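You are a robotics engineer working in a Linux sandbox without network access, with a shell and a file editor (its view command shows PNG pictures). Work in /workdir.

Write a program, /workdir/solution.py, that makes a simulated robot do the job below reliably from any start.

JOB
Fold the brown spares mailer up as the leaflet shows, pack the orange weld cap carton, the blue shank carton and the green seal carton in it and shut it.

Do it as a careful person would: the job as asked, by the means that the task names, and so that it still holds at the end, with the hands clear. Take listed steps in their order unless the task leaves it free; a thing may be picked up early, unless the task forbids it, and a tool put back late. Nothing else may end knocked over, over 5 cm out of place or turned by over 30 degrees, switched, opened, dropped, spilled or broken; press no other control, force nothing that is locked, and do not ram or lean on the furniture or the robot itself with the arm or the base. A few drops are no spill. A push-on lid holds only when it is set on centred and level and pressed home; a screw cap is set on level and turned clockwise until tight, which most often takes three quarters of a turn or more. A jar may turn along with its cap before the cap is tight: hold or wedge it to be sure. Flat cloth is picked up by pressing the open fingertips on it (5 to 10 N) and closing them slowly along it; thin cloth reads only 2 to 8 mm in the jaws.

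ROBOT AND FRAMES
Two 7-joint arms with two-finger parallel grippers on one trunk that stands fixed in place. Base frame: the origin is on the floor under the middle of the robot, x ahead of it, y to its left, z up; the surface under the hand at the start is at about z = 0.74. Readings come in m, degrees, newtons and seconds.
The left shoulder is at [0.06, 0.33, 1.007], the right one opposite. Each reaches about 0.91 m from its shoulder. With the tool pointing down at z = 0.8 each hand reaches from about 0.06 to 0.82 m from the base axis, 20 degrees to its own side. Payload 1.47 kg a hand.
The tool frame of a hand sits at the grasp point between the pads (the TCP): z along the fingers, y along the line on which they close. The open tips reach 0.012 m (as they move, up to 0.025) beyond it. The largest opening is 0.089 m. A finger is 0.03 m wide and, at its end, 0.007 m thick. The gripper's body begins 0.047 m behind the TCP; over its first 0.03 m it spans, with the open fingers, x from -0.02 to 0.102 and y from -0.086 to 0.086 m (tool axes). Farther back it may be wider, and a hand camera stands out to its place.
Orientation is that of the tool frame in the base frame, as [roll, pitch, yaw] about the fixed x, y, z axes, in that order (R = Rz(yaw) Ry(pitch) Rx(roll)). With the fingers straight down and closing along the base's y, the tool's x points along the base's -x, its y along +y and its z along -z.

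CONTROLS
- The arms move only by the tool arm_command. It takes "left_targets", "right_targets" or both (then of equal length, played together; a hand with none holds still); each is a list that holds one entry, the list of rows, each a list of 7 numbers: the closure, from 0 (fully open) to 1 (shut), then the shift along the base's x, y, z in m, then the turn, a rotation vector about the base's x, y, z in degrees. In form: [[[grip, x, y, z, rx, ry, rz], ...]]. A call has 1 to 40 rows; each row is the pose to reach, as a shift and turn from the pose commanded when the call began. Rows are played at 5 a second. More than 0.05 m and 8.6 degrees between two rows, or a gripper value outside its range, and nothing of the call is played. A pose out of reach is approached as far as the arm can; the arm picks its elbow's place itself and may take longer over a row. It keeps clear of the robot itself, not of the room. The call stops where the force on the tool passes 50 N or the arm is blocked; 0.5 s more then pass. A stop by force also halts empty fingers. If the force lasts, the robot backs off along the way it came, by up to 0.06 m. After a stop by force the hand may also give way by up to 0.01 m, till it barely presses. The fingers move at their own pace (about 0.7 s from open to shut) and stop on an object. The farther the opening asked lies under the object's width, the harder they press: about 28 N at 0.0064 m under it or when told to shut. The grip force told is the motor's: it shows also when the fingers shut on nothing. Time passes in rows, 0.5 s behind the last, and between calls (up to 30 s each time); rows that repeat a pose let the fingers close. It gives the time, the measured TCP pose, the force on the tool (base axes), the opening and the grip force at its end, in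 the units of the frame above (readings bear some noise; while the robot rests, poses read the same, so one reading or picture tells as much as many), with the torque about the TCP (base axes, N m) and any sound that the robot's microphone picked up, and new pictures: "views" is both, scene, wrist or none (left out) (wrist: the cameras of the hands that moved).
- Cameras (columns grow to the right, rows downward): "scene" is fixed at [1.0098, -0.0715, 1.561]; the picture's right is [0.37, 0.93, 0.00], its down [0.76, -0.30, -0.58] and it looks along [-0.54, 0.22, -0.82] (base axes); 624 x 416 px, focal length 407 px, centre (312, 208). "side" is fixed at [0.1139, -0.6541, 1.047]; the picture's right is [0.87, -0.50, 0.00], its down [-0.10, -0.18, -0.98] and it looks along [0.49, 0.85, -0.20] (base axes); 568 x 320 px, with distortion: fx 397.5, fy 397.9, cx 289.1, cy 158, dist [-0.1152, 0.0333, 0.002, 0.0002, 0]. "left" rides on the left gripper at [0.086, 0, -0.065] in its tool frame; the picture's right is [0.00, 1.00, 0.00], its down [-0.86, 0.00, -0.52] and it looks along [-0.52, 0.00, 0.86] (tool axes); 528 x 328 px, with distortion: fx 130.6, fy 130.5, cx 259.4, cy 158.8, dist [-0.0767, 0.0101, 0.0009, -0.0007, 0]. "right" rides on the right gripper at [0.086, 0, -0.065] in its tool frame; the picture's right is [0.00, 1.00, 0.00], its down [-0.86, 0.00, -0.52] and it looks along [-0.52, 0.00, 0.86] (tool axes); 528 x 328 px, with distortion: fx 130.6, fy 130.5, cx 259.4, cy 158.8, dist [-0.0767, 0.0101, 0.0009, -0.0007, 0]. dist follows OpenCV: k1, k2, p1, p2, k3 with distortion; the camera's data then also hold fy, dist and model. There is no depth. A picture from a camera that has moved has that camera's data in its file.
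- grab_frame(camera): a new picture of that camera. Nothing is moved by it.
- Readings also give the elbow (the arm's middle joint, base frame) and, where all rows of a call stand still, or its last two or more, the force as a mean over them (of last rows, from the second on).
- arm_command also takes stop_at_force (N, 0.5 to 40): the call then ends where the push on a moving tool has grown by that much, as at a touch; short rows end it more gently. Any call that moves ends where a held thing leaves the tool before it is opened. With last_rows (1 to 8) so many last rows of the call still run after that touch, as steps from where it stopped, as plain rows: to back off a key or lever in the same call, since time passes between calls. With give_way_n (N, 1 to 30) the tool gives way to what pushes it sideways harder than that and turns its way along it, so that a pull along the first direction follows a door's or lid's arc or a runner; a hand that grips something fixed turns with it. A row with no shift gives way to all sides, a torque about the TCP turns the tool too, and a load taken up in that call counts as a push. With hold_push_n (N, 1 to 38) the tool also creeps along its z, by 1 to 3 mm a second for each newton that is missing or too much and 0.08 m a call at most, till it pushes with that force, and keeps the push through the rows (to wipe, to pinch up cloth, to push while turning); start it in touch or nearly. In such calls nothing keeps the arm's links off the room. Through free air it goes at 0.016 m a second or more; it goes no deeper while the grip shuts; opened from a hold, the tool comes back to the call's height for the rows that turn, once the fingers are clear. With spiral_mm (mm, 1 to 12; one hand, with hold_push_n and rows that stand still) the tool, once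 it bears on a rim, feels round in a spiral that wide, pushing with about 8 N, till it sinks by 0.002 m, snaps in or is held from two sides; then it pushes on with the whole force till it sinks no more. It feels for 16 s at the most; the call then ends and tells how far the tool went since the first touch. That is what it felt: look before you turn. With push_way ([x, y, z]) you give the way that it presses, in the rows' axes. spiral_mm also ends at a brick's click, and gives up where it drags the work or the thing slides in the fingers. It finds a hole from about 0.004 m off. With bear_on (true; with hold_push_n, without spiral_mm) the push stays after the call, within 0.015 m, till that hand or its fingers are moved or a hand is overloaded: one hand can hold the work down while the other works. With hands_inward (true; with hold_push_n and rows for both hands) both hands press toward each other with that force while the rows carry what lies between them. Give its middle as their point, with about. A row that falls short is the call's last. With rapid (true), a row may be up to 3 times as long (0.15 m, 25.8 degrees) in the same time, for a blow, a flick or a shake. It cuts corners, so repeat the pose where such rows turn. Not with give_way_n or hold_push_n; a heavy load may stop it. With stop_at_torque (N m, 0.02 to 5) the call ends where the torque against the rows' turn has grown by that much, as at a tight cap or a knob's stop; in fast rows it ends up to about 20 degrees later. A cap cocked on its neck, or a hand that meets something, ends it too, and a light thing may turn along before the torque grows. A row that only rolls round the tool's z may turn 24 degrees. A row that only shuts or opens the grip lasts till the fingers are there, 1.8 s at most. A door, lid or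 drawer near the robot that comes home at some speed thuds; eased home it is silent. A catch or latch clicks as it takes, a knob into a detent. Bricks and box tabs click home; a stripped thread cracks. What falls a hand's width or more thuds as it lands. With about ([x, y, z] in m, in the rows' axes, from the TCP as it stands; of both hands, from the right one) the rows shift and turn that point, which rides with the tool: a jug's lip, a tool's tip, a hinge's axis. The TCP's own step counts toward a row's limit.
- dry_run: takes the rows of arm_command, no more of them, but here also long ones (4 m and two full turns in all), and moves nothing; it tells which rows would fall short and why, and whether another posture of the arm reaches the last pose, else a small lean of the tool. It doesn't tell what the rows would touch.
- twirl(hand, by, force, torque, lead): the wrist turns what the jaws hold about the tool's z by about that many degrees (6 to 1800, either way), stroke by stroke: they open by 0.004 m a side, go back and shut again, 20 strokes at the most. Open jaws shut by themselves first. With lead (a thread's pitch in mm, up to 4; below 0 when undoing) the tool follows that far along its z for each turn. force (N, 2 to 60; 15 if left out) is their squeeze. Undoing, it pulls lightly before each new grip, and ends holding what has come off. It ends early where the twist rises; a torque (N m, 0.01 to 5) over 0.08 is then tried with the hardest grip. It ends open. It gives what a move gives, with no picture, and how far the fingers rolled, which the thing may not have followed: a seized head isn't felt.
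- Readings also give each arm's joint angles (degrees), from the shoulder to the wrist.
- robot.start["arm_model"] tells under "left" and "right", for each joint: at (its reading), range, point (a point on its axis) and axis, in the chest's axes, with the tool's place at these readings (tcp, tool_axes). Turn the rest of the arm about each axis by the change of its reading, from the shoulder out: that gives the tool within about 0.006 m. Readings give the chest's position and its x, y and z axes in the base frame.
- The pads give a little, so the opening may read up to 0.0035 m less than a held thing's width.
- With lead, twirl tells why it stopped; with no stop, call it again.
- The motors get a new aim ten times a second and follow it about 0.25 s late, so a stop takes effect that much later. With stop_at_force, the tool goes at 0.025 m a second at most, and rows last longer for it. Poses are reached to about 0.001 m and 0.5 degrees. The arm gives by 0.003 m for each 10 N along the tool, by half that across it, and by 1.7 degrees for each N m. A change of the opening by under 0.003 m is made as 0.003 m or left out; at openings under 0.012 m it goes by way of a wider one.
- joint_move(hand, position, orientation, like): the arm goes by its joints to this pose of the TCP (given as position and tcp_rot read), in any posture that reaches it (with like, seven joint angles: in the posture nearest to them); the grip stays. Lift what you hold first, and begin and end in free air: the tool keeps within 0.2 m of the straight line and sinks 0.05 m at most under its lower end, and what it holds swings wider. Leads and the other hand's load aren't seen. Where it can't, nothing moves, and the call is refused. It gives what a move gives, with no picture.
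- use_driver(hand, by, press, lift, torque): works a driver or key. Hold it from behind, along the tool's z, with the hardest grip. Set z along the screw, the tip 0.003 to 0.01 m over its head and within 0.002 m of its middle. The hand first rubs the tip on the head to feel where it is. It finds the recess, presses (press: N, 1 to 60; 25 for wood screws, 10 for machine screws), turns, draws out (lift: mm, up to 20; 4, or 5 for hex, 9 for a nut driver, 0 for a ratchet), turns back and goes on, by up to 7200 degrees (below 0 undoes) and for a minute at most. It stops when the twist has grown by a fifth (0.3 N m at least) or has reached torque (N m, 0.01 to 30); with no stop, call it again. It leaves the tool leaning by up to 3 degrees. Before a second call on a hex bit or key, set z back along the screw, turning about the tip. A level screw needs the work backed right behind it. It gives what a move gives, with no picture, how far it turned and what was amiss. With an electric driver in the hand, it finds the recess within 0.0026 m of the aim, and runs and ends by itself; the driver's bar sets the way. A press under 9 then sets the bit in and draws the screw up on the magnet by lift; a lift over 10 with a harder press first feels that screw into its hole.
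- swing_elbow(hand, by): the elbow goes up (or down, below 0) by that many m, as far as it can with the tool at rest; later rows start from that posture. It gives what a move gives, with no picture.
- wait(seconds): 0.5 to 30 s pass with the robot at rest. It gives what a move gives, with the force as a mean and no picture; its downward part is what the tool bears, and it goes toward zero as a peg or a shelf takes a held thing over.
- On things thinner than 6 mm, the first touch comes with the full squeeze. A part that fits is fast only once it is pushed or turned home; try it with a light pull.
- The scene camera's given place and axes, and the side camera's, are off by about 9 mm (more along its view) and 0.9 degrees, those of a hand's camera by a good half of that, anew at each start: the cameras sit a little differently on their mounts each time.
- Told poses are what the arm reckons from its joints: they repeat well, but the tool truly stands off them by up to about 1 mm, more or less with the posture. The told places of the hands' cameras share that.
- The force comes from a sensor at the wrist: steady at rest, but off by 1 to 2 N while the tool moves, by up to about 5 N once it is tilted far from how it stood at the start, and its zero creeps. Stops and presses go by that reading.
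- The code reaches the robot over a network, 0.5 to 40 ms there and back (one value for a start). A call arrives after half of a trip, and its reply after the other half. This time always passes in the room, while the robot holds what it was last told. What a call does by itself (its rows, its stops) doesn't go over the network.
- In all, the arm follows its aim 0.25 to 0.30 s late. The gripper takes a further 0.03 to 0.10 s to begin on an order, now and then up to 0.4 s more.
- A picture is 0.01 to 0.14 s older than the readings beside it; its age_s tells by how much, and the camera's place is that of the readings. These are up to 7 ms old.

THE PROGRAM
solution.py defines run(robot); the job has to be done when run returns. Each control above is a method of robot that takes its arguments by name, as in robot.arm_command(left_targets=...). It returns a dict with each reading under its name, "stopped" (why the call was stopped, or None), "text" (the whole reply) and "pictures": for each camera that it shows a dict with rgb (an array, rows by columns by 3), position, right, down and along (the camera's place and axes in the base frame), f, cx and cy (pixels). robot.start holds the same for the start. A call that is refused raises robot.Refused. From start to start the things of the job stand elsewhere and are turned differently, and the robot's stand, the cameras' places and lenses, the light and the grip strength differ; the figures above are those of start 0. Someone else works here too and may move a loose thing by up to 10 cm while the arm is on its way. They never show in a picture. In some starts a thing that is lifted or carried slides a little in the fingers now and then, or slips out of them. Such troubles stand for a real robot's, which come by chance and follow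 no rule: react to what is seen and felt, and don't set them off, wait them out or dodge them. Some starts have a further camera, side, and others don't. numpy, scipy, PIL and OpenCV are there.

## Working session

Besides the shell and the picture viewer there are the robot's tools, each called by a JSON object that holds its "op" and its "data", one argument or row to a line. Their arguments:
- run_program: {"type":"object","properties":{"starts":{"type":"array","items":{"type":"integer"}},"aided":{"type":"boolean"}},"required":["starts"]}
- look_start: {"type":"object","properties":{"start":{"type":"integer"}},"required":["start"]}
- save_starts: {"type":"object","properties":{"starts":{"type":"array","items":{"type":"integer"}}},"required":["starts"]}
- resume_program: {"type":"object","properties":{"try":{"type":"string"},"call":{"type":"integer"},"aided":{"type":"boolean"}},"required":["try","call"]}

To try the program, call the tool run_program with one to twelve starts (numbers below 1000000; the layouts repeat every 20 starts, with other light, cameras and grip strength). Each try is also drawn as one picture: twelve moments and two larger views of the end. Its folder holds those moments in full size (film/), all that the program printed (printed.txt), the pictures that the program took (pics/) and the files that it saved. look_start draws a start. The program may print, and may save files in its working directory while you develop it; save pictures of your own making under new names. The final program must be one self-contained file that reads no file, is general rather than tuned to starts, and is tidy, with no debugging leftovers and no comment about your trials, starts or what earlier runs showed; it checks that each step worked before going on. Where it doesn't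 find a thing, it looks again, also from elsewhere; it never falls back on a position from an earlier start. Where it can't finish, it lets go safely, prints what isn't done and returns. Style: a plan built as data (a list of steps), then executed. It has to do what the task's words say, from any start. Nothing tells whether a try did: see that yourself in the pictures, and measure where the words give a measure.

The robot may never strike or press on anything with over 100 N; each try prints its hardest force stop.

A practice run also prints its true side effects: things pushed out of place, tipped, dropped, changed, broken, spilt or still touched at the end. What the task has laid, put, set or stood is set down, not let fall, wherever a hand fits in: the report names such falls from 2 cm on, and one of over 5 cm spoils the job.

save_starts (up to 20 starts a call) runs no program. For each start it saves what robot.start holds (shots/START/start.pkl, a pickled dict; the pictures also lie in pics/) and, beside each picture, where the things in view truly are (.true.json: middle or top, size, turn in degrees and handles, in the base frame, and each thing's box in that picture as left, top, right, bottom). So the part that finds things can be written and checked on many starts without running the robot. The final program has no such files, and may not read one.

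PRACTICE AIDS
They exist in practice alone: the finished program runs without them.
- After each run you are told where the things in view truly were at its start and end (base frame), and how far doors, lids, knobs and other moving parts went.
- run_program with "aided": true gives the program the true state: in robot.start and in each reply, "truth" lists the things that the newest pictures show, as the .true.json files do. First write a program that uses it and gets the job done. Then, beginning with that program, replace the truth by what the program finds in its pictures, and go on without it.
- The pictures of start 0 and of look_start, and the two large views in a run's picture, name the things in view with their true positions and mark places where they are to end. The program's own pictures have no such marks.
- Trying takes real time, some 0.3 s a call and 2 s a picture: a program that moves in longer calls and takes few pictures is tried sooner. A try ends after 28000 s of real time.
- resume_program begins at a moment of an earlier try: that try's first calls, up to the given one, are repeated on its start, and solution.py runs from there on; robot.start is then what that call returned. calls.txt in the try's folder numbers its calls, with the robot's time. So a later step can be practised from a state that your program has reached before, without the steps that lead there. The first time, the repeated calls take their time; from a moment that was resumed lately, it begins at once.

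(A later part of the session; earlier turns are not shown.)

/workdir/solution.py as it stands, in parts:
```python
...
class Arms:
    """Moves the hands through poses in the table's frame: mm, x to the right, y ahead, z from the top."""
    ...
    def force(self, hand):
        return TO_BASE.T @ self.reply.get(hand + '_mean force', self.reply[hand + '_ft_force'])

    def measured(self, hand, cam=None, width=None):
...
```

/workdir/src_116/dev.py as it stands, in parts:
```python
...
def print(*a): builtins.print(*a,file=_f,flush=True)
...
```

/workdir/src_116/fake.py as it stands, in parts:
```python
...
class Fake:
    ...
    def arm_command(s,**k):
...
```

{"op": "run_program", "data": {
  "starts": [69,71,72,73,74,75]
}}

```text
start 69: the program ran to its end; ended at 847 s after 380 calls; force stops 0; side effects: none; picture: runs/116_start69/film.png
truly, at the start (base frame, m): brown spares mailer middle [0.557, 0.003, 0.741], turned -15.0 degrees; orange weld cap carton middle [0.562, 0.38, 0.753], turned -81.0 degrees; brown spares mailer inside top [0.558, 0.007, 0.743], turned -15.0 degrees; blue shank carton middle [0.595, -0.164, 0.753], turned -13.0 degrees; green seal carton middle [0.675, 0.33, 0.75], turned 110.0 degrees; brown spares mailer left front ear middle [0.427, -0.043, 0.741], turned to -0.0 degrees (shut 90.0, open 0.0); brown spares mailer left wall top middle [0.414, 0.042, 0.741], turned to 0.0 degrees (shut 90.0, open 0.0); brown spares mailer left outer wall middle [0.442, 0.034, 0.741], turned to -0.0 degrees (shut 90.0, open 0.0); brown spares mailer left inner wall middle [0.387, 0.049, 0.741], turned to 0.0 degrees (shut 90.0, open 0.0); brown spares mailer left lid wing middle [0.501, 0.183, 0.741], turned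 to 0.0 degrees (shut 90.0, open 0.0); brown spares mailer front wall middle [0.536, -0.073, 0.741], turned to 0.0 degrees (shut 90.0, open 0.0); brown spares mailer left back ear middle [0.468, 0.108, 0.741], turned to 0.0 degrees (shut 90.0, open 0.0); brown spares mailer lid middle [0.598, 0.155, 0.741], turned to -0.0 degrees (shut 90.0, open 0.0); brown spares mailer tuck flap middle [0.617, 0.227, 0.741], turned to -0.0 degrees (shut 90.0, open 0.0); brown spares mailer back wall middle [0.577, 0.08, 0.741], turned to -0.0 degrees (shut 90.0, open 0.0); brown spares mailer right front ear middle [0.646, -0.102, 0.741], turned to -0.0 degrees (shut 90.0, open 0.0)
truly, at the end (base frame, m): brown spares mailer middle [0.435, 0.024, 0.741], turned -91.0 degrees; orange weld cap carton middle [0.458, 0.06, 0.756], turned 88.0 degrees; brown spares mailer inside top [0.439, 0.024, 0.743], turned -91.0 degrees; blue shank carton middle [0.417, 0.007, 0.756], turned -91.0 degrees; green seal carton middle [0.456, -0.01, 0.753], turned -91.0 degrees; brown spares mailer left wall top middle [0.436, 0.114, 0.793], turned to 87.1 degrees (shut 90.0, open 0.0); brown spares mailer left outer wall middle [0.436, 0.118, 0.767], turned to 89.4 degrees (shut 90.0, open 0.0); brown spares mailer left front ear middle [0.405, 0.115, 0.766], turned to 89.4 degrees (shut 90.0, open 0.0); brown spares mailer left lid wing middle [0.436, 0.107, 0.772], turned to 88.7 degrees (shut 90.0, open 0.0); brown spares mailer left inner wall middle [0.436, 0.111, 0.768], turned to 92.1 degrees (shut 90.0, open 0.0); brown spares mailer left back ear middle [0.466, 0.114, 0.765], turned to 89.5 degrees (shut 90.0, open 0.0); brown spares mailer right wall top middle [0.433, -0.066, 0.792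], turned to 92.5 degrees (shut 90.0, open 0.0); brown spares mailer right outer wall middle [0.433, -0.069, 0.767], turned to 89.4 degrees (shut 90.0, open 0.0); brown spares mailer right front ear middle [0.402, -0.065, 0.766], turned to 89.4 degrees (shut 90.0, open 0.0); brown spares mailer right lid wing middle [0.433, -0.058, 0.772], turned to 88.7 degrees (shut 90.0, open 0.0); brown spares mailer right inner wall middle [0.433, -0.062, 0.767], turned to 86.7 degrees (shut 90.0, open 0.0)
truly, parts that move: brown spares mailer left front ear turns from 90 (shut) to 0 (open) degrees: -0 at the start, -28.7 to 144.6 on the way, 89.4 at the end; brown spares mailer left wall top turns from 90 (shut) to 0 (open) degrees: 0 at the start, -0.2 to 88.8 on the way, 87.1 at the end; brown spares mailer left outer wall turns from 90 (shut) to 0 (open) degrees: -0 at the start, -0 to 90.7 on the way, 89.4 at the end; brown spares mailer left inner wall turns from 90 (shut) to 0 (open) degrees: 0 at the start, 0 to 110.1 on the way, 92.1 at the end; brown spares mailer left lid wing turns from 90 (shut) to 0 (open) degrees: 0 at the start, -0.7 to 144.4 on the way, 88.7 at the end; brown spares mailer front wall turns from 90 (shut) to 0 (open) degrees: 0 at the start, 0 to 147.1 on the way, 89 at the end; brown spares mailer left back ear turns from 90 (shut) to 0 (open) degrees: 0 at the start, -25.2 to 140.5 on the way, 89.5 at the end; brown spares mailer lid turns from 90 (shut) to 0 (open) degrees: -0 at the start, -2.9 to 91.1 on the way, 91 at the end
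The mailer is folded, packed and shut.

start 71: the program ran to its end; ended at 815 s after 372 calls; force stops 0; side effects: none; picture: runs/116_start71/film.png
truly, at the start (base frame, m): brown spares mailer middle [0.445, 0.05, 0.741], turned -99.0 degrees; orange weld cap carton middle [0.409, 0.374, 0.753], turned 71.0 degrees; brown spares mailer inside top [0.449, 0.05, 0.743], turned -99.0 degrees; blue shank carton middle [0.387, -0.355, 0.753], turned 2.0 degrees; green seal carton middle [0.615, 0.353, 0.75], turned -17.0 degrees; brown spares mailer right outer wall middle [0.427, -0.067, 0.741], turned to -0.0 degrees (shut 90.0, open 0.0); brown spares mailer right back ear middle [0.505, -0.074, 0.741], turned to 0.0 degrees (shut 90.0, open 0.0); brown spares mailer right wall top middle [0.422, -0.096, 0.741], turned to 0.0 degrees (shut 90.0, open 0.0); brown spares mailer right inner wall middle [0.418, -0.124, 0.741], turned to 0.0 degrees (shut 90.0, open 0.0); brown spares mailer right front ear middle [0.35, -0.05, 0.741], turned to -0.0 degrees (shut 90.0, open 0.0); brown spares mailer back wall middle [0.524, 0.038, 0.741], turned to -0.0 degrees (shut 90.0, open 0.0); brown spares mailer right lid wing middle [0.586, -0.074, 0.741], turned to 0.0 degrees (shut 90.0, open 0.0); brown spares mailer front wall middle [0.367, 0.063, 0.741], turned to 0.0 degrees (shut 90.0, open 0.0); brown spares mailer lid middle [0.601, 0.025, 0.741], turned to -0.0 degrees (shut 90.0, open 0.0); brown spares mailer left back ear middle [0.54, 0.15, 0.741], turned to 0.0 degrees (shut 90.0, open 0.0); brown spares mailer left outer wall middle [0.464, 0.168, 0.741], turned to -0.0 degrees (shut 90.0, open 0.0)
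truly, at the end (base frame, m): brown spares mailer middle [0.408, 0.022, 0.741], turned -91.0 degrees; orange weld cap carton middle [0.435, 0.057, 0.756], turned -92.0 degrees; brown spares mailer inside top [0.412, 0.022, 0.743], turned -91.0 degrees; blue shank carton middle [0.396, 0.006, 0.756], turned -91.0 degrees; green seal carton middle [0.433, -0.013, 0.753], turned -91.0 degrees; brown spares mailer left wall top middle [0.409, 0.112, 0.792], turned to 91.3 degrees (shut 90.0, open 0.0); brown spares mailer left outer wall middle [0.409, 0.115, 0.767], turned to 89.4 degrees (shut 90.0, open 0.0); brown spares mailer left lid wing middle [0.408, 0.104, 0.772], turned to 88.7 degrees (shut 90.0, open 0.0); brown spares mailer left front ear middle [0.378, 0.112, 0.766], turned to 89.4 degrees (shut 90.0, open 0.0); brown spares mailer left inner wall middle [0.409, 0.108, 0.767], turned to 87.9 degrees (shut 90.0, open 0.0); brown spares mailer left back ear middle [0.439, 0.112, 0.765], turned to 89.5 degrees (shut 90.0, open 0.0); brown spares mailer right wall top middle [0.406, -0.068, 0.792], turned to 92.6 degrees (shut 90.0, open 0.0); brown spares mailer right outer wall middle [0.406, -0.072, 0.767], turned to 89.5 degrees (shut 90.0, open 0.0); brown spares mailer right lid wing middle [0.406, -0.06, 0.772], turned to 88.7 degrees (shut 90.0, open 0.0); brown spares mailer right front ear middle [0.376, -0.068, 0.766], turned to 89.4 degrees (shut 90.0, open 0.0); brown spares mailer right inner wall middle [0.407, -0.064, 0.767], turned to 86.6 degrees (shut 90.0, open 0.0)
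truly, parts that move: brown spares mailer right outer wall turns from 90 (shut) to 0 (open) degrees: -0 at the start, -0 to 90.6 on the way, 89.5 at the end; brown spares mailer right back ear turns from 90 (shut) to 0 (open) degrees: 0 at the start, -25.5 to 140.5 on the way, 89.5 at the end; brown spares mailer right wall top turns from 90 (shut) to 0 (open) degrees: 0 at the start, -0.1 to 99.2 on the way, 92.6 at the end; brown spares mailer right inner wall turns from 90 (shut) to 0 (open) degrees: 0 at the start, 0 to 109.1 on the way, 86.6 at the end; brown spares mailer right front ear turns from 90 (shut) to 0 (open) degrees: -0 at the start, -36.4 to 147.4 on the way, 89.4 at the end; brown spares mailer back wall turns from 90 (shut) to 0 (open) degrees: -0 at the start, -0 to 147.2 on the way, 91.5 at the end; brown spares mailer right lid wing turns from 90 (shut) to 0 (open) degrees: 0 at the start, 0 to 148.4 on the way, 88.7 at the end; brown spares mailer front wall turns from 90 (shut) to 0 (open) degrees: 0 at the start, 0 to 148.8 on the way, 89 at the end
The mailer is folded, packed and shut.

start 72: the program ran to its end; ended at 822 s after 383 calls; force stops 0; side effects: none; picture: runs/116_start72/film.png
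truly, at the start (base frame, m): brown spares mailer middle [0.4, 0.005, 0.741], turned -97.0 degrees; orange weld cap carton middle [0.305, 0.416, 0.753], turned -145.0 degrees; brown spares mailer inside top [0.403, 0.004, 0.743], turned -97.0 degrees; blue shank carton middle [0.327, -0.283, 0.753], turned -29.0 degrees; green seal carton middle [0.343, 0.257, 0.75], turned 49.0 degrees; brown spares mailer right outer wall middle [0.384, -0.113, 0.741], turned to -0.0 degrees (shut 90.0, open 0.0); brown spares mailer right wall top middle [0.38, -0.142, 0.741], turned to 0.0 degrees (shut 90.0, open 0.0); brown spares mailer right front ear middle [0.307, -0.098, 0.741], turned to -0.0 degrees (shut 90.0, open 0.0); brown spares mailer right inner wall middle [0.377, -0.17, 0.741], turned to 0.0 degrees (shut 90.0, open 0.0); brown spares mailer left inner wall middle [0.422, 0.179, 0.741], turned to 0.0 degrees (shut 90.0, open 0.0); brown spares mailer right back ear middle [0.462, -0.118, 0.741], turned to 0.0 degrees (shut 90.0, open 0.0); leaflet middle [0.761, 0.122, 0.873], turned -78.0 degrees; brown spares mailer front wall middle [0.321, 0.015, 0.741], turned to 0.0 degrees (shut 90.0, open 0.0); brown spares mailer left wall top middle [0.419, 0.151, 0.741], turned to 0.0 degrees (shut 90.0, open 0.0); brown spares mailer back wall middle [0.479, -0.006, 0.741], turned to -0.0 degrees (shut 90.0, open 0.0); brown spares mailer left back ear middle [0.492, 0.107, 0.741], turned to 0.0 degrees (shut 90.0, open 0.0)
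truly, at the end (base frame, m): brown spares mailer middle [0.401, 0.021, 0.741], turned -90.0 degrees; orange weld cap carton middle [0.423, 0.057, 0.756], turned 90.0 degrees; brown spares mailer inside top [0.405, 0.021, 0.743], turned -90.0 degrees; blue shank carton middle [0.387, 0.003, 0.756], turned -90.0 degrees; green seal carton middle [0.425, -0.015, 0.753], turned 90.0 degrees; brown spares mailer left wall top middle [0.402, 0.111, 0.792], turned to 91.4 degrees (shut 90.0, open 0.0); brown spares mailer left outer wall middle [0.402, 0.114, 0.767], turned to 89.4 degrees (shut 90.0, open 0.0); brown spares mailer left lid wing middle [0.401, 0.103, 0.772], turned to 88.7 degrees (shut 90.0, open 0.0); brown spares mailer left inner wall middle [0.402, 0.107, 0.767], turned to 87.8 degrees (shut 90.0, open 0.0); brown spares mailer left front ear middle [0.371, 0.111, 0.766], turned to 89.5 degrees (shut 90.0, open 0.0); brown spares mailer left back ear middle [0.432, 0.111, 0.765], turned to 89.5 degrees (shut 90.0, open 0.0); brown spares mailer right wall top middle [0.401, -0.069, 0.792], turned to 92.6 degrees (shut 90.0, open 0.0); brown spares mailer right outer wall middle [0.401, -0.073, 0.767], turned to 89.5 degrees (shut 90.0, open 0.0); brown spares mailer right lid wing middle [0.401, -0.062, 0.772], turned to 88.7 degrees (shut 90.0, open 0.0); brown spares mailer right front ear middle [0.37, -0.069, 0.766], turned to 89.4 degrees (shut 90.0, open 0.0); brown spares mailer right inner wall middle [0.401, -0.066, 0.767], turned to 86.6 degrees (shut 90.0, open 0.0)
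truly, parts that move: brown spares mailer right outer wall turns from 90 (shut) to 0 (open) degrees: -0 at the start, -0 to 90.6 on the way, 89.5 at the end; brown spares mailer right wall top turns from 90 (shut) to 0 (open) degrees: 0 at the start, -0.1 to 99.1 on the way, 92.6 at the end; brown spares mailer right front ear turns from 90 (shut) to 0 (open) degrees: -0 at the start, -47.5 to 147.2 on the way, 89.4 at the end; brown spares mailer right inner wall turns from 90 (shut) to 0 (open) degrees: 0 at the start, 0 to 109.4 on the way, 86.6 at the end; brown spares mailer left inner wall turns from 90 (shut) to 0 (open) degrees: 0 at the start, 0 to 110 on the way, 87.8 at the end; brown spares mailer right back ear turns from 90 (shut) to 0 (open) degrees: 0 at the start, -27.9 to 140 on the way, 89.5 at the end; brown spares mailer front wall turns from 90 (shut) to 0 (open) degrees: 0 at the start, 0 to 151.6 on the way, 89 at the end; brown spares mailer left wall top turns from 90 (shut) to 0 (open) degrees: 0 at the start, -0.3 to 93.9 on the way, 91.4 at the end
The mailer is folded, packed and shut.

start 73: the program ran to its end; ended at 856 s after 391 calls; force stops 0; side effects: none; picture: runs/116_start73/film.png
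truly, at the start (base frame, m): brown spares mailer middle [0.488, 0.122, 0.741], turned 69.0 degrees; orange weld cap carton middle [0.359, 0.365, 0.753], turned 163.0 degrees; brown spares mailer inside top [0.485, 0.124, 0.743], turned 69.0 degrees; blue shank carton middle [0.365, -0.078, 0.753], turned -40.0 degrees; green seal carton middle [0.417, 0.435, 0.75], turned 3.0 degrees; brown spares mailer right back ear middle [0.456, 0.256, 0.741], turned to 0.0 degrees (shut 90.0, open 0.0); brown spares mailer right lid wing middle [0.376, 0.272, 0.741], turned to 0.0 degrees (shut 90.0, open 0.0); brown spares mailer right inner wall middle [0.551, 0.287, 0.741], turned to 0.0 degrees (shut 90.0, open 0.0); brown spares mailer right wall top middle [0.541, 0.261, 0.741], turned to 0.0 degrees (shut 90.0, open 0.0); brown spares mailer right outer wall middle [0.531, 0.234, 0.741], turned to -0.0 degrees (shut 90.0, open 0.0); brown spares mailer left wall top middle [0.436, -0.016, 0.741], turned to 0.0 degrees (shut 90.0, open 0.0); brown spares mailer left outer wall middle [0.446, 0.011, 0.741], turned to -0.0 degrees (shut 90.0, open 0.0); brown spares mailer left inner wall middle [0.426, -0.042, 0.741], turned to 0.0 degrees (shut 90.0, open 0.0); brown spares mailer left front ear middle [0.521, -0.011, 0.741], turned to -0.0 degrees (shut 90.0, open 0.0); brown spares mailer left back ear middle [0.375, 0.044, 0.741], turned to 0.0 degrees (shut 90.0, open 0.0); brown spares mailer lid middle [0.341, 0.178, 0.741], turned to -0.0 degrees (shut 90.0, open 0.0)
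truly, at the end (base frame, m): brown spares mailer middle [0.402, 0.026, 0.741], turned -91.0 degrees; orange weld cap carton middle [0.427, 0.062, 0.756], turned -91.0 degrees; brown spares mailer inside top [0.406, 0.026, 0.743], turned -91.0 degrees; blue shank carton middle [0.385, 0.01, 0.756], turned -91.0 degrees; green seal carton middle [0.427, -0.008, 0.753], turned 89.0 degrees; brown spares mailer left wall top middle [0.402, 0.116, 0.792], turned to 91.6 degrees (shut 90.0, open 0.0); brown spares mailer left outer wall middle [0.403, 0.12, 0.767], turned to 89.4 degrees (shut 90.0, open 0.0); brown spares mailer left lid wing middle [0.402, 0.108, 0.772], turned to 88.7 degrees (shut 90.0, open 0.0); brown spares mailer left inner wall middle [0.402, 0.112, 0.767], turned to 87.6 degrees (shut 90.0, open 0.0); brown spares mailer left front ear middle [0.372, 0.117, 0.766], turned to 89.5 degrees (shut 90.0, open 0.0); brown spares mailer left back ear middle [0.432, 0.116, 0.765], turned to 89.5 degrees (shut 90.0, open 0.0); brown spares mailer right wall top middle [0.401, -0.064, 0.792], turned to 92.6 degrees (shut 90.0, open 0.0); brown spares mailer right outer wall middle [0.401, -0.067, 0.767], turned to 89.5 degrees (shut 90.0, open 0.0); brown spares mailer right lid wing middle [0.401, -0.056, 0.772], turned to 88.7 degrees (shut 90.0, open 0.0); brown spares mailer right inner wall middle [0.401, -0.06, 0.767], turned to 86.6 degrees (shut 90.0, open 0.0); brown spares mailer right front ear middle [0.37, -0.064, 0.766], turned to 89.5 degrees (shut 90.0, open 0.0)
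truly, parts that move: brown spares mailer right back ear turns from 90 (shut) to 0 (open) degrees: 0 at the start, -23.8 to 140 on the way, 89.5 at the end; brown spares mailer right lid wing turns from 90 (shut) to 0 (open) degrees: 0 at the start, 0 to 149.1 on the way, 88.7 at the end; brown spares mailer right inner wall turns from 90 (shut) to 0 (open) degrees: 0 at the start, 0 to 102.9 on the way, 86.6 at the end; brown spares mailer right wall top turns from 90 (shut) to 0 (open) degrees: 0 at the start, -0.1 to 99.1 on the way, 92.6 at the end; brown spares mailer right outer wall turns from 90 (shut) to 0 (open) degrees: -0 at the start, -0 to 90.6 on the way, 89.5 at the end; brown spares mailer left wall top turns from 90 (shut) to 0 (open) degrees: 0 at the start, -0.2 to 98.8 on the way, 91.6 at the end; brown spares mailer left outer wall turns from 90 (shut) to 0 (open) degrees: -0 at the start, -0 to 90.6 on the way, 89.4 at the end; brown spares mailer left inner wall turns from 90 (shut) to 0 (open) degrees: 0 at the start, 0 to 109.9 on the way, 87.6 at the end
The mailer is folded, packed and shut.

start 74: the program ran to its end; ended at 918 s after 436 calls; force stops 1, the hardest at 88 N; side effects: none; picture: runs/116_start74/film.png
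truly, at the start (base frame, m): brown spares mailer middle [0.415, 0.028, 0.741], turned -138.0 degrees; orange weld cap carton middle [0.605, 0.36, 0.753], turned 153.0 degrees; brown spares mailer inside top [0.417, 0.025, 0.743], turned -138.0 degrees; blue shank carton middle [0.565, -0.31, 0.753], turned -33.0 degrees; green seal carton middle [0.4, 0.257, 0.75], turned -21.0 degrees; brown spares mailer right lid wing middle [0.447, -0.157, 0.741], turned to 0.0 degrees (shut 90.0, open 0.0); brown spares mailer right back ear middle [0.383, -0.106, 0.741], turned to 0.0 degrees (shut 90.0, open 0.0); brown spares mailer left front ear middle [0.446, 0.162, 0.741], turned to -0.0 degrees (shut 90.0, open 0.0); brown spares mailer lid middle [0.52, -0.089, 0.741], turned to -0.0 degrees (shut 90.0, open 0.0); brown spares mailer back wall middle [0.468, -0.031, 0.741], turned to -0.0 degrees (shut 90.0, open 0.0); brown spares mailer tuck flap middle [0.57, -0.144, 0.741], turned to -0.0 degrees (shut 90.0, open 0.0); brown spares mailer right outer wall middle [0.326, -0.052, 0.741], turned to -0.0 degrees (shut 90.0, open 0.0); brown spares mailer front wall middle [0.361, 0.086, 0.741], turned to 0.0 degrees (shut 90.0, open 0.0); brown spares mailer left outer wall middle [0.503, 0.108, 0.741], turned to -0.0 degrees (shut 90.0, open 0.0); brown spares mailer left wall top middle [0.524, 0.127, 0.741], turned to 0.0 degrees (shut 90.0, open 0.0); brown spares mailer right wall top middle [0.305, -0.072, 0.741], turned to 0.0 degrees (shut 90.0, open 0.0)
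truly, at the end (base frame, m): brown spares mailer middle [0.407, 0.029, 0.741], turned -91.0 degrees; orange weld cap carton middle [0.432, 0.065, 0.756], turned -91.0 degrees; brown spares mailer inside top [0.411, 0.029, 0.743], turned -91.0 degrees; blue shank carton middle [0.391, 0.011, 0.756], turned -91.0 degrees; green seal carton middle [0.435, -0.006, 0.753], turned 90.0 degrees; brown spares mailer left wall top middle [0.408, 0.119, 0.792], turned to 92.3 degrees (shut 90.0, open 0.0); brown spares mailer left outer wall middle [0.408, 0.122, 0.767], turned to 89.5 degrees (shut 90.0, open 0.0); brown spares mailer left lid wing middle [0.408, 0.111, 0.772], turned to 88.7 degrees (shut 90.0, open 0.0); brown spares mailer left front ear middle [0.377, 0.119, 0.766], turned to 89.5 degrees (shut 90.0, open 0.0); brown spares mailer left inner wall middle [0.408, 0.115, 0.767], turned to 86.9 degrees (shut 90.0, open 0.0); brown spares mailer left back ear middle [0.438, 0.119, 0.765], turned to 89.5 degrees (shut 90.0, open 0.0); brown spares mailer right wall top middle [0.406, -0.061, 0.792], turned to 92.6 degrees (shut 90.0, open 0.0); brown spares mailer right outer wall middle [0.406, -0.065, 0.767], turned to 89.5 degrees (shut 90.0, open 0.0); brown spares mailer right lid wing middle [0.406, -0.053, 0.772], turned to 88.7 degrees (shut 90.0, open 0.0); brown spares mailer right front ear middle [0.375, -0.061, 0.766], turned to 89.5 degrees (shut 90.0, open 0.0); brown spares mailer right inner wall middle [0.406, -0.057, 0.767], turned to 86.6 degrees (shut 90.0, open 0.0)
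truly, parts that move: brown spares mailer right lid wing turns from 90 (shut) to 0 (open) degrees: 0 at the start, 0 to 149.9 on the way, 88.7 at the end; brown spares mailer right back ear turns from 90 (shut) to 0 (open) degrees: 0 at the start, -25.9 to 140.1 on the way, 89.5 at the end; brown spares mailer left front ear turns from 90 (shut) to 0 (open) degrees: -0 at the start, -38.1 to 145 on the way, 89.5 at the end; brown spares mailer lid turns from 90 (shut) to 0 (open) degrees: -0 at the start, -2.6 to 91.1 on the way, 91 at the end; brown spares mailer back wall turns from 90 (shut) to 0 (open) degrees: -0 at the start, -0 to 147.4 on the way, 91.5 at the end; brown spares mailer tuck flap turns from 90 (shut) to 0 (open) degrees: -0 at the start, -0.8 to 135.8 on the way, 88.5 at the end; brown spares mailer right outer wall turns from 90 (shut) to 0 (open) degrees: -0 at the start, -0 to 90.6 on the way, 89.5 at the end; brown spares mailer front wall turns from 90 (shut) to 0 (open) degrees: 0 at the start, 0 to 149.2 on the way, 89 at the end
Trouble: stopped in row 4 (left hand): the force on the tool passed its limit at 88 N (the readings are from after the stop); the commanded pose is now the measured one
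Trouble: the green carton slipped out of the hand
The mailer is folded, packed and shut.

start 75: the program ran to its end; ended at 923 s after 420 calls; force stops 0; side effects: none; picture: runs/116_start75/film.png
truly, at the start (base frame, m): brown spares mailer middle [0.504, -0.005, 0.741], turned 51.0 degrees; orange weld cap carton middle [0.624, 0.266, 0.753], turned -37.0 degrees; brown spares mailer inside top [0.501, -0.002, 0.743], turned 51.0 degrees; blue shank carton middle [0.322, -0.275, 0.753], turned 62.0 degrees; green seal carton middle [0.448, 0.277, 0.75], turned -6.0 degrees; brown spares mailer right lid wing middle [0.443, 0.173, 0.741], turned to 0.0 degrees (shut 90.0, open 0.0); brown spares mailer left outer wall middle [0.43, -0.098, 0.741], turned to -0.0 degrees (shut 90.0, open 0.0); brown spares mailer left wall top middle [0.412, -0.12, 0.741], turned to 0.0 degrees (shut 90.0, open 0.0); brown spares mailer left front ear middle [0.494, -0.142, 0.741], turned to -0.0 degrees (shut 90.0, open 0.0); brown spares mailer left inner wall middle [0.394, -0.142, 0.741], turned to 0.0 degrees (shut 90.0, open 0.0); brown spares mailer right back ear middle [0.514, 0.133, 0.741], turned to 0.0 degrees (shut 90.0, open 0.0); brown spares mailer left back ear middle [0.372, -0.044, 0.741], turned to 0.0 degrees (shut 90.0, open 0.0); brown spares mailer front wall middle [0.566, -0.054, 0.741], turned to 0.0 degrees (shut 90.0, open 0.0); brown spares mailer lid middle [0.381, 0.094, 0.741], turned to -0.0 degrees (shut 90.0, open 0.0); brown spares mailer tuck flap middle [0.324, 0.14, 0.741], turned to -0.0 degrees (shut 90.0, open 0.0); brown spares mailer right inner wall middle [0.615, 0.133, 0.741], turned to 0.0 degrees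 (shut 90.0, open 0.0)
truly, at the end (base frame, m): brown spares mailer middle [0.401, 0.023, 0.741], turned -90.0 degrees; orange weld cap carton middle [0.425, 0.059, 0.756], turned -90.0 degrees; brown spares mailer inside top [0.405, 0.023, 0.743], turned -90.0 degrees; blue shank carton middle [0.385, 0.007, 0.756], turned -90.0 degrees; green seal carton middle [0.424, -0.013, 0.753], turned 90.0 degrees; brown spares mailer left wall top middle [0.401, 0.113, 0.793], turned to 89.7 degrees (shut 90.0, open 0.0); brown spares mailer left outer wall middle [0.401, 0.116, 0.767], turned to 89.4 degrees (shut 90.0, open 0.0); brown spares mailer left lid wing middle [0.401, 0.105, 0.772], turned to 88.7 degrees (shut 90.0, open 0.0); brown spares mailer left inner wall middle [0.401, 0.109, 0.768], turned to 89.5 degrees (shut 90.0, open 0.0); brown spares mailer left front ear middle [0.37, 0.113, 0.766], turned to 89.4 degrees (shut 90.0, open 0.0); brown spares mailer left back ear middle [0.431, 0.113, 0.765], turned to 89.5 degrees (shut 90.0, open 0.0); brown spares mailer right wall top middle [0.401, -0.068, 0.792], turned to 92.5 degrees (shut 90.0, open 0.0); brown spares mailer right outer wall middle [0.401, -0.071, 0.767], turned to 89.5 degrees (shut 90.0, open 0.0); brown spares mailer right lid wing middle [0.401, -0.06, 0.772], turned to 88.7 degrees (shut 90.0, open 0.0); brown spares mailer right front ear middle [0.37, -0.068, 0.766], turned to 89.5 degrees (shut 90.0, open 0.0); brown spares mailer right inner wall middle [0.401, -0.064, 0.767], turned to 86.7 degrees (shut 90.0, open 0.0)
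truly, parts that move: brown spares mailer right lid wing turns from 90 (shut) to 0 (open) degrees: 0 at the start, 0 to 148.3 on the way, 88.7 at the end; brown spares mailer left outer wall turns from 90 (shut) to 0 (open) degrees: -0 at the start, -0 to 90.6 on the way, 89.4 at the end; brown spares mailer left wall top turns from 90 (shut) to 0 (open) degrees: 0 at the start, -0.2 to 92 on the way, 89.7 at the end; brown spares mailer left front ear turns from 90 (shut) to 0 (open) degrees: -0 at the start, -46.9 to 145.5 on the way, 89.4 at the end; brown spares mailer left inner wall turns from 90 (shut) to 0 (open) degrees: 0 at the start, 0 to 109.9 on the way, 89.5 at the end; brown spares mailer right back ear turns from 90 (shut) to 0 (open) degrees: 0 at the start, -27.8 to 140.1 on the way, 89.5 at the end; brown spares mailer left back ear turns from 90 (shut) to 0 (open) degrees: 0 at the start, -27.8 to 140.5 on the way, 89.5 at the end; brown spares mailer front wall turns from 90 (shut) to 0 (open) degrees: 0 at the start, 0 to 151.5 on the way, 89 at the end
The mailer is folded, packed and shut.
```

```bash
cd /workdir; d=runs/116_start74; ls $d $d/film; ls $d/pics | head -40 | tr '\n' ' '; echo; awk '{printf "%s:%s%s ", $1,$2,substr($4,1,1)} NR==200{exit}' $d/calls.txt; echo; cat src/probe.py src/mkhist.py
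```

```text
runs/116_start74:
calls.txt
film
film.png
pics
printed.txt
solution.py

runs/116_start74/film:
00_0s.png
01_41s.png
02_69s.png
03_107s.png
04_165s.png
05_209s.png
06_298s.png
07_372s.png
08_534s.png
09_735s.png
10_823s.png
11_918s.png
000_left.json 000_left.png 000_right.json 000_right.png 000_scene.json 000_scene.png 000_side.json 000_side.png 006_left.json 006_left.png 007_right.json 007_right.png 010_left.json 010_left.png 011_right.json 011_right.png 014_right.json 014_right.png 018_left.json 018_left.png 019_right.json 019_right.png 021_left.json 021_left.png 022_right.json 022_right.png 025_left.json 025_left.png 026_right.json 026_right.png 028_left.json 028_left.png 029_right.json 029_right.png 032_left.json 032_left.png 033_right.json 033_right.png 035_left.json 035_left.png 
1:5.7j 2:11.1j 3:14.4a 4:14.5g 5:14.5g 6:17.9a 7:17.9g 8:18.0g 9:25.8a 10:25.8g 11:29.7a 12:33.6a 13:33.6g 14:33.7g 15:37.0a 16:37.1g 17:37.1g 18:41.2a 19:41.2g 20:41.3g 21:44.9a 22:44.9g 23:44.9g 24:50.5a 25:50.5g 26:50.5g 27:53.5a 28:53.5g 29:53.5g 30:57.5a 31:57.5g 32:59.1a 33:60.6a 34:62.0a 35:63.0a 36:64.6a 37:65.3a 38:67.5a 39:69.0a 40:70.5a 41:74.0a 42:74.1g 43:74.1g 44:76.7a 45:76.7g 46:76.8g 47:81.4a 48:81.4g 49:82.8a 50:84.4a 51:85.7a 52:87.2a 53:88.5a 54:89.3a 55:91.5a 56:92.8a 57:94.3a 58:97.9a 59:97.9g 60:98.0g 61:100.4a 62:100.4g 63:100.4g 64:106.8a 65:106.8g 66:110.3a 67:110.4g 68:112.6a 69:112.6g 70:113.9a 71:115.5a 72:117.4a 73:118.3a 74:120.2a 75:120.9a 76:123.3a 77:124.6a 78:126.2a 79:131.9a 80:131.9g 81:132.0g 82:133.8a 83:135.6a 84:137.3a 85:145.2a 86:147.0a 87:148.7a 88:148.7g 89:148.8g 90:150.4a 91:152.2a 92:153.9a 93:155.4a 94:157.2a 95:158.7a 96:158.7g 97:158.8g 98:165.0a 99:167.7a 100:168.6a 101:170.2a 102:171.5a 103:172.6a 104:173.8a 105:175.7a 106:178.0a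 107:182.2a 108:184.5a 109:186.0a 110:187.2a 111:191.5a 112:198.2a 113:199.8a 114:199.8g 115:199.8g 116:202.1a 117:202.1g 118:202.1g 119:209.3a 120:212.0a 121:212.9a 122:214.5a 123:215.8a 124:216.9a 125:218.1a 126:220.0a 127:224.9a 128:227.6a 129:229.1a 130:235.6a 131:237.2a 132:237.2g 133:237.2g 134:244.6a 135:247.1a 136:248.1a 137:249.6a 138:250.9a 139:252.1a 140:253.2a 141:254.7a 142:263.3a 143:265.6a 144:268.9a 145:270.2a 146:276.8a 147:278.3a 148:278.3g 149:278.4g 150:281.8a 151:282.9a 152:284.4a 153:286.5a 154:287.6a 155:289.3a 156:292.5a 157:298.3a 158:305.4a 159:310.5a 160:311.6a 161:312.8a 162:314.9a 163:314.9g 164:314.9g 165:318.0a 166:319.9a 167:321.6a 168:323.1a 169:324.4a 170:326.7a 171:328.2a 172:328.2g 173:328.3g 174:331.4a 175:332.6a 176:334.1a 177:335.4a 178:336.6a 179:337.7a 180:339.6a 181:348.2a 182:350.7a 183:354.8a 184:357.1a 185:365.7a 186:368.2a 187:371.5a 188:372.5a 189:373.2a 190:375.7a 191:375.8g 192:375.8g 193:379.5a 194:381.4a 195:382.9a 196:384.2a 197:385.9a 198:387.5a 199:389.5a 200:398.0a 
from dev import *
import dev
def main(robot):
    r=robot.start; A=Arms(robot)
    T={}
    for c in ('left','right','scene','side'):
        try: g=robot.grab_frame(camera=c)
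        except Exception: continue
        for t in g.get('truth') or []: T[t['name'].replace('brown spares mailer ','')]=t
    m=T['brown spares mailer']; b=tb(m)
    dev.print('box',b,m.get('tilt'),{ab(key(n)):t['now'] for n,t in T.items() if 'now' in t})
    for h in HANDS: dev.print(h,placed(A.measured(h),inverse(b)),'F',A.force(h),r[h+'_grip_force'],r[h+'_joint angles'])
    dev.print(r['text'][:200])
"""mkhist.py run step call 'calib pics' 'look pics' : rebuilds a dev state from an unaided run's pictures"""
import sys,job
from vt import *
run,step,call=sys.argv[1],int(sys.argv[2]),int(sys.argv[3])
C=[load(run,n) for n in sys.argv[4].split()]; S=Sight(); S.search(C[:4],300,180); S.fit(C[:4],calibrate=True); print(S.fit(C,calibrate=True,reaches=(8,8,5,3,2,2)),S.box,S.mounts)
edge=-S.table_edge(C,(0,-1),np.arange(-480.,-150),np.arange(-400.,300,5))
A={}
for st in job.PLAN[:step]: A.update({c:a[0] for c,a in (st.creases or {}).items()})
A.update(front=89,back=91,lid=4); A.update({(e,s):89 for e in('front ear','back ear') for s in(1,-1)})
S.box=np.array([-20,max(400,edge+99),0.]); V=[load(run,n) for n in sys.argv[5].split()]
print(S.measure(V,A,{}),S.box,edge,{k:round(v) for k,v in S.angles.items() if k in('lid','tuck','back')})
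pickle.dump({step:(call,{'top':740.3},dict(sight=S,edge=edge,right_end=380,cartons={k:(np.array([*S.box[:2]+v,0]),np.array(job.CARTONS[k])) for k,v in job.SLOTS.items()}))},open(f'/workdir/runs/{run}/hist.pkl','wb'))
```

```bash
cd /workdir; d=runs/116_start74; awk '{t=$2-p; p=$2; if (NR>192) { if ($4=="grab_frame") printf "g "; else printf "%s:%.1f%s ", $1,t,($4=="arm_command"?"":"J")} }' $d/calls.txt; echo; echo; d=runs/116_start72; awk '{t=$2-p; p=$2; if (NR>150) { if ($4=="grab_frame") printf "g "; else printf "%s:%.1f%s ", $1,t,($4=="arm_command"?"":"J")} }' $d/calls.txt; echo; cat runs/116_start74/printed.txt
```

```text
193:3.7 194:1.9 195:1.5 196:1.3 197:1.7 198:1.6 199:2.0 200:8.5 201:2.5 202:4.1 203:3.1 204:8.6 205:2.5 206:3.3 207:0.9 208:1.8 209:1.8 g g 212:9.8 213:2.4 214:2.4 215:1.8 216:1.5 217:1.6 218:2.0 219:1.2 220:1.1 221:5.3 222:1.7 223:1.6 224:0.9 225:3.7 226:1.5 227:1.8 228:0.8 229:3.1 230:1.1 231:2.6 232:1.9 233:1.3 234:1.8 235:1.5 236:1.7 237:0.8 238:2.3 239:1.5 240:1.1 241:2.4 242:1.2 243:1.4 244:1.7 245:8.3 246:1.6 g g 249:10.3 250:2.3 251:1.7 252:2.5 253:1.6 254:1.5 255:1.9 256:1.2 257:0.9 258:5.3 259:1.6 260:1.5 261:1.1 262:3.8 263:0.9 264:1.6 265:3.2 266:1.1 267:2.5 268:2.0 269:1.3 270:1.7 271:1.6 272:1.7 273:0.7 274:2.4 275:1.5 276:1.1 277:2.4 278:1.5 279:1.0 280:1.5 281:1.1 282:8.4 283:1.5 g g 286:3.5 287:3.0 g 289:1.4 290:1.5 291:1.9 292:0.9 293:8.6 294:2.7 295:0.9 296:2.6 297:1.3 298:1.5 g 300:7.2 g g 303:3.4 g g 306:4.0 307:3.0 g g 310:3.0 311:3.0J 312:2.2 313:4.8 g 315:1.2 316:1.6 317:1.3 318:1.0 319:5.9 320:0.9 321:2.4 322:1.5 323:1.5 g 325:2.0 326:1.5 g g 329:2.9 330:2.4 g 332:1.3 333:1.6 334:1.3 335:1.0 336:3.6 337:8.5 338:1.1 339:1.9 g 341:6.2 g g 344:3.3 g g 347:1.5 348:0.8 349:2.4 g g 352:3.4 353:3.7 g 355:1.5 356:1.6 357:1.3 358:0.9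 359:9.3 360:1.8 361:1.0 362:2.4 363:1.3 364:2.3 g 366:2.3 367:8.1 368:1.5 g g 371:6.7 372:3.5 373:2.1 374:1.8 375:8.5 376:1.3 377:2.6 378:1.5 379:2.5 380:6.8 381:1.7 g g 384:3.9 385:2.3 386:1.6 387:1.8 388:1.7 389:8.0 390:2.7 391:1.3 392:1.0 393:2.3 394:1.7 g g 397:8.6 398:0.7 g 400:2.0 401:10.6 402:2.1 403:1.6 404:1.5 405:1.7 406:8.0 407:2.7 408:1.3 409:1.0 410:2.3 411:1.7 g g 414:9.4 415:0.7 g 417:2.5 418:9.7 419:3.5 420:2.5 421:2.1 422:2.9 423:4.3 424:2.0 425:2.7 426:2.9 427:2.0 428:1.0 429:1.8 430:2.8 431:1.5 g g 434:3.1 g g 

g 152:3.0 153:1.1 154:1.6 155:1.4 156:1.1 157:1.1 158:2.0 159:8.5 160:2.6 161:4.1 162:2.4 163:9.3 164:2.6 165:3.3 166:0.9 167:0.7 168:2.0 g g 171:3.5 172:1.1 173:1.6 174:1.3 175:1.2 176:1.1 177:2.0 178:8.5 179:2.6 180:3.6 181:3.2 182:8.5 183:2.6 184:3.3 185:1.0 186:1.6 187:1.7 g g 190:9.8 191:2.4 192:2.5 193:1.8 194:1.5 195:1.6 196:1.9 197:1.1 198:1.0 199:5.4 200:1.5 201:1.5 202:1.0 203:3.7 204:1.0 205:1.1 206:3.2 207:1.1 208:2.5 209:2.0 210:1.2 211:1.7 212:1.5 213:2.0 214:0.7 215:2.4 216:1.5 217:1.2 218:2.3 219:1.6 220:0.9 221:1.6 222:0.9 223:8.4 224:1.5 g g 227:10.2 228:1.7 229:1.7 230:1.8 231:1.5 232:1.6 233:1.9 234:1.2 235:0.9 236:5.4 237:1.5 238:1.5 239:1.0 240:3.8 241:0.9 242:1.1 243:3.2 244:1.2 245:2.5 246:1.9 247:1.4 248:1.7 249:1.6 250:1.7 251:0.8 252:2.3 253:1.6 254:1.1 255:2.4 256:1.5 257:1.0 258:1.3 259:1.0 260:8.1 261:1.6 g g 264:3.2 265:6.6 g 267:1.3 268:1.5 269:1.4 270:0.9 271:7.2 272:1.7 273:2.2 274:1.3 275:1.6 g 277:2.1 278:8.1 279:1.6 g g 282:2.9 283:4.4 g 285:1.3 286:1.6 287:1.3 288:1.0 289:6.1 290:0.9 291:2.5 292:1.5 293:1.6 g 295:2.3 296:1.6 g g 299:3.0 300:2.4 g 302:1.3 303:1.6 304:1.3 305:1.0 306:8.6 307:3.4 308:0.9 309:2.2 310:1.3 311:1.6 g 313:1.8 314:8.3 315:1.6 g g 318:7.1 319:3.5 320:2.2 321:1.8 322:8.5 323:1.3 324:2.6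 325:1.5 326:2.6 327:6.8 328:1.7 g g 331:3.9 332:2.2 333:1.5 334:1.8 335:1.7 336:8.0 337:2.7 338:1.4 339:0.9 340:2.5 341:1.8 g g 344:8.6 345:0.8 g 347:1.8 348:9.8 349:2.1 350:1.6 351:1.5 352:1.8 353:8.0 354:2.8 355:1.3 356:1.0 357:2.4 358:1.7 g g 361:9.4 362:0.7 g 364:2.6 365:10.1 366:3.6 367:2.5 368:1.5 369:3.0 370:4.3 371:2.0 372:2.7 373:3.0 374:1.9 375:1.1 376:1.8 377:2.9 378:1.5 g g 381:3.4 g g 
Trouble: stopped in row 4 (left hand): the force on the tool passed its limit at 88 N (the readings are from after the stop); the commanded pose is now the measured one
Trouble: the green carton slipped out of the hand
The mailer is folded, packed and shut.
```

```bash
cd /workdir; cat > src/top1.py <<'E'
from dev import *
import dev,probe
def main(robot,steps,speed=15):
    probe.main(robot)
    A=Arms(robot); A.top=740.3; m=A.measured('left',-90,0); dev.print(m)
    z=0
    for dz in steps:
        n=max(1,int(np.ceil(abs(dz)*5/speed)))
        rows=[[1,0,0,dz/1000*(i+1)/n,0,0,0] for i in range(n)]; rows+=rows[-1:]*3
        A.reply=robot.arm_command(left_targets=[rows]); z+=dz
        dev.print(z,A.measured('left',-90,0)[:3],A.force('left'),A.force('right'),np.int32(A.reply['left_joint angles']),A.reply['stopped'],A.reply.get('heard'))
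        if A.reply['stopped']: break
E
printf "import sys; sys.path.insert(0,'/workdir/src')\nimport top1\ndef run(robot): top1.main(robot,[-4])\n" > solution.py
```

```text
(no output)
```

{"op": "resume_program", "data": {
  "try": "116_start74",
  "call": 241,
  "aided": true
}}

```text
start 74: the program ran to its end; ended at 492 s after 5 calls; force stops 1, the hardest at 77 N; side effects: spares mailer right front ear is still touched; spares mailer right back ear is still touched; spares mailer left inner is still touched; spares mailer left roll is still touched; picture: runs/117_start74/film.png
truly, at the start (base frame, m): brown spares mailer middle [0.415, 0.028, 0.741], turned -138.0 degrees; orange weld cap carton middle [0.605, 0.36, 0.753], turned 153.0 degrees; brown spares mailer inside top [0.417, 0.025, 0.743], turned -138.0 degrees; blue shank carton middle [0.565, -0.31, 0.753], turned -33.0 degrees; green seal carton middle [0.4, 0.257, 0.75], turned -21.0 degrees; brown spares mailer right lid wing middle [0.447, -0.157, 0.741], turned to 0.0 degrees (shut 90.0, open 0.0); brown spares mailer right back ear middle [0.383, -0.106, 0.741], turned to 0.0 degrees (shut 90.0, open 0.0); brown spares mailer left front ear middle [0.446, 0.162, 0.741], turned to -0.0 degrees (shut 90.0, open 0.0); brown spares mailer lid middle [0.52, -0.089, 0.741], turned to -0.0 degrees (shut 90.0, open 0.0); brown spares mailer back wall middle [0.468, -0.031, 0.741], turned to -0.0 degrees (shut 90.0, open 0.0); brown spares mailer tuck flap middle [0.57, -0.144, 0.741], turned to -0.0 degrees (shut 90.0, open 0.0); brown spares mailer right outer wall middle [0.326, -0.052, 0.741], turned to -0.0 degrees (shut 90.0, open 0.0); brown spares mailer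 front wall middle [0.361, 0.086, 0.741], turned to 0.0 degrees (shut 90.0, open 0.0); brown spares mailer left outer wall middle [0.503, 0.108, 0.741], turned to -0.0 degrees (shut 90.0, open 0.0); brown spares mailer left wall top middle [0.524, 0.127, 0.741], turned to 0.0 degrees (shut 90.0, open 0.0); brown spares mailer right wall top middle [0.305, -0.072, 0.741], turned to 0.0 degrees (shut 90.0, open 0.0)
truly, at the end (base frame, m): brown spares mailer middle [0.404, 0.029, 0.742], turned -90.0 degrees; orange weld cap carton middle [0.556, 0.362, 0.753], turned -180.0 degrees; brown spares mailer inside top [0.408, 0.029, 0.743], turned -90.0 degrees; blue shank carton middle [0.557, -0.31, 0.753], turned 0.0 degrees; green seal carton middle [0.407, 0.34, 0.75], turned 0.0 degrees; brown spares mailer left wall top middle [0.405, 0.119, 0.792], turned to 93.6 degrees (shut 90.0, open 0.0); brown spares mailer right front ear middle [0.372, -0.061, 0.767], turned to 89.1 degrees (shut 90.0, open 0.0); brown spares mailer right back ear middle [0.436, -0.062, 0.767], turned to 89.1 degrees (shut 90.0, open 0.0); brown spares mailer left inner wall middle [0.405, 0.115, 0.767], turned to 85.6 degrees (shut 90.0, open 0.0); brown spares mailer right outer wall middle [0.403, -0.09, 0.742], turned to 1.0 degrees (shut 90.0, open 0.0); brown spares mailer left outer wall middle [0.405, 0.122, 0.767], turned to 89.4 degrees (shut 90.0, open 0.0); brown spares mailer left front ear middle [0.373, 0.119, 0.767], turned to 89.4 degrees (shut 90.0, open 0.0); brown spares mailer left back ear middle [0.437, 0.119, 0.767], turned to 89.4 degrees (shut 90.0, open 0.0); brown spares mailer right wall top middle [0.403, -0.119, 0.743], turned to 0.1 degrees (shut 90.0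, open 0.0); brown spares mailer left lid wing middle [0.466, 0.129, 0.846], turned to 0.2 degrees (shut 90.0, open 0.0); brown spares mailer right inner wall middle [0.403, -0.147, 0.743], turned to 0.1 degrees (shut 90.0, open 0.0)
truly, parts that move: brown spares mailer right lid wing turns from 90 (shut) to 0 (open) degrees: 0 at the start, 0 to 0 on the way, 0 at the end; brown spares mailer right back ear turns from 90 (shut) to 0 (open) degrees: 0 at the start, -25.9 to 140.1 on the way, 89.1 at the end; brown spares mailer left front ear turns from 90 (shut) to 0 (open) degrees: -0 at the start, -38.1 to 145 on the way, 89.4 at the end; brown spares mailer lid turns from 90 (shut) to 0 (open) degrees: -0 at the start, -0 to 1.4 on the way, 0.9 at the end; brown spares mailer back wall turns from 90 (shut) to 0 (open) degrees: -0 at the start, -0 to 147.4 on the way, 84.3 at the end; brown spares mailer tuck flap turns from 90 (shut) to 0 (open) degrees: -0 at the start, -0 to 1.2 on the way, 1.1 at the end; brown spares mailer right outer wall turns from 90 (shut) to 0 (open) degrees: -0 at the start, -0 to 1.5 on the way, 1 at the end; brown spares mailer front wall turns from 90 (shut) to 0 (open) degrees: 0 at the start, 0 to 149.2 on the way, 85.8 at the end
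```

```bash
cd /workdir; cp sol_116.py solution.py; cat $(ls -d runs/* | tail -1)/log.txt | cut -c1-400
```

```text
box [-26. 404.   0.] 0 {'lt': 94.2, 'rfe': 89.9, 'rbe': 89.9, 'ro': 1.0, 'li': 86.4, 'lo': 90.4, 'lfe': 89.8, 'lbe': 89.8, 'rt': 0.1, 'lw': 0.2, 'ri': 0.1}
left [-83.3  -5.   51.9 -90.3  -0.2  -5.3   0. ] F [-2.3 -4.1 20.4] 21.8 [13.8, 0.5, 20.1, 146.2, -6.1, 29.0, -141.1]
right [ 90.3   0.3  12.1 269.6  -0.1  -8.1   2.7] F [0.4 0.9 0.1] 24.9 [14.9, 12.2, 22.4, 141.4, -25.1, 22.7, -120.2]
t: 490.8
left_position: [0.3968, 0.1094, 0.8162]
left_tcp_rot: [-179.8, 5.3, 179.7]
left_ft_force: [-4.1, 2.4, 20.4]
left_mean force: [-4.11, 2.32, 20.42]
left_ft_torque: [0.04, 0.39, -0.03]
left_grip
[-109.3  399.    51.6  -90.3   -0.2   -5.3    0. ]
-4 [-107.6  399.    45.5] [ 3.3 -3.1 18.6] [-1.8  0.5 -0.1] [  13    1   20  146   -7   28 -140] stopped in row 4 (left hand): the force on the tool passed its limit at 77 N (the readings are from after the stop); the commanded pose is now the measured one None
```

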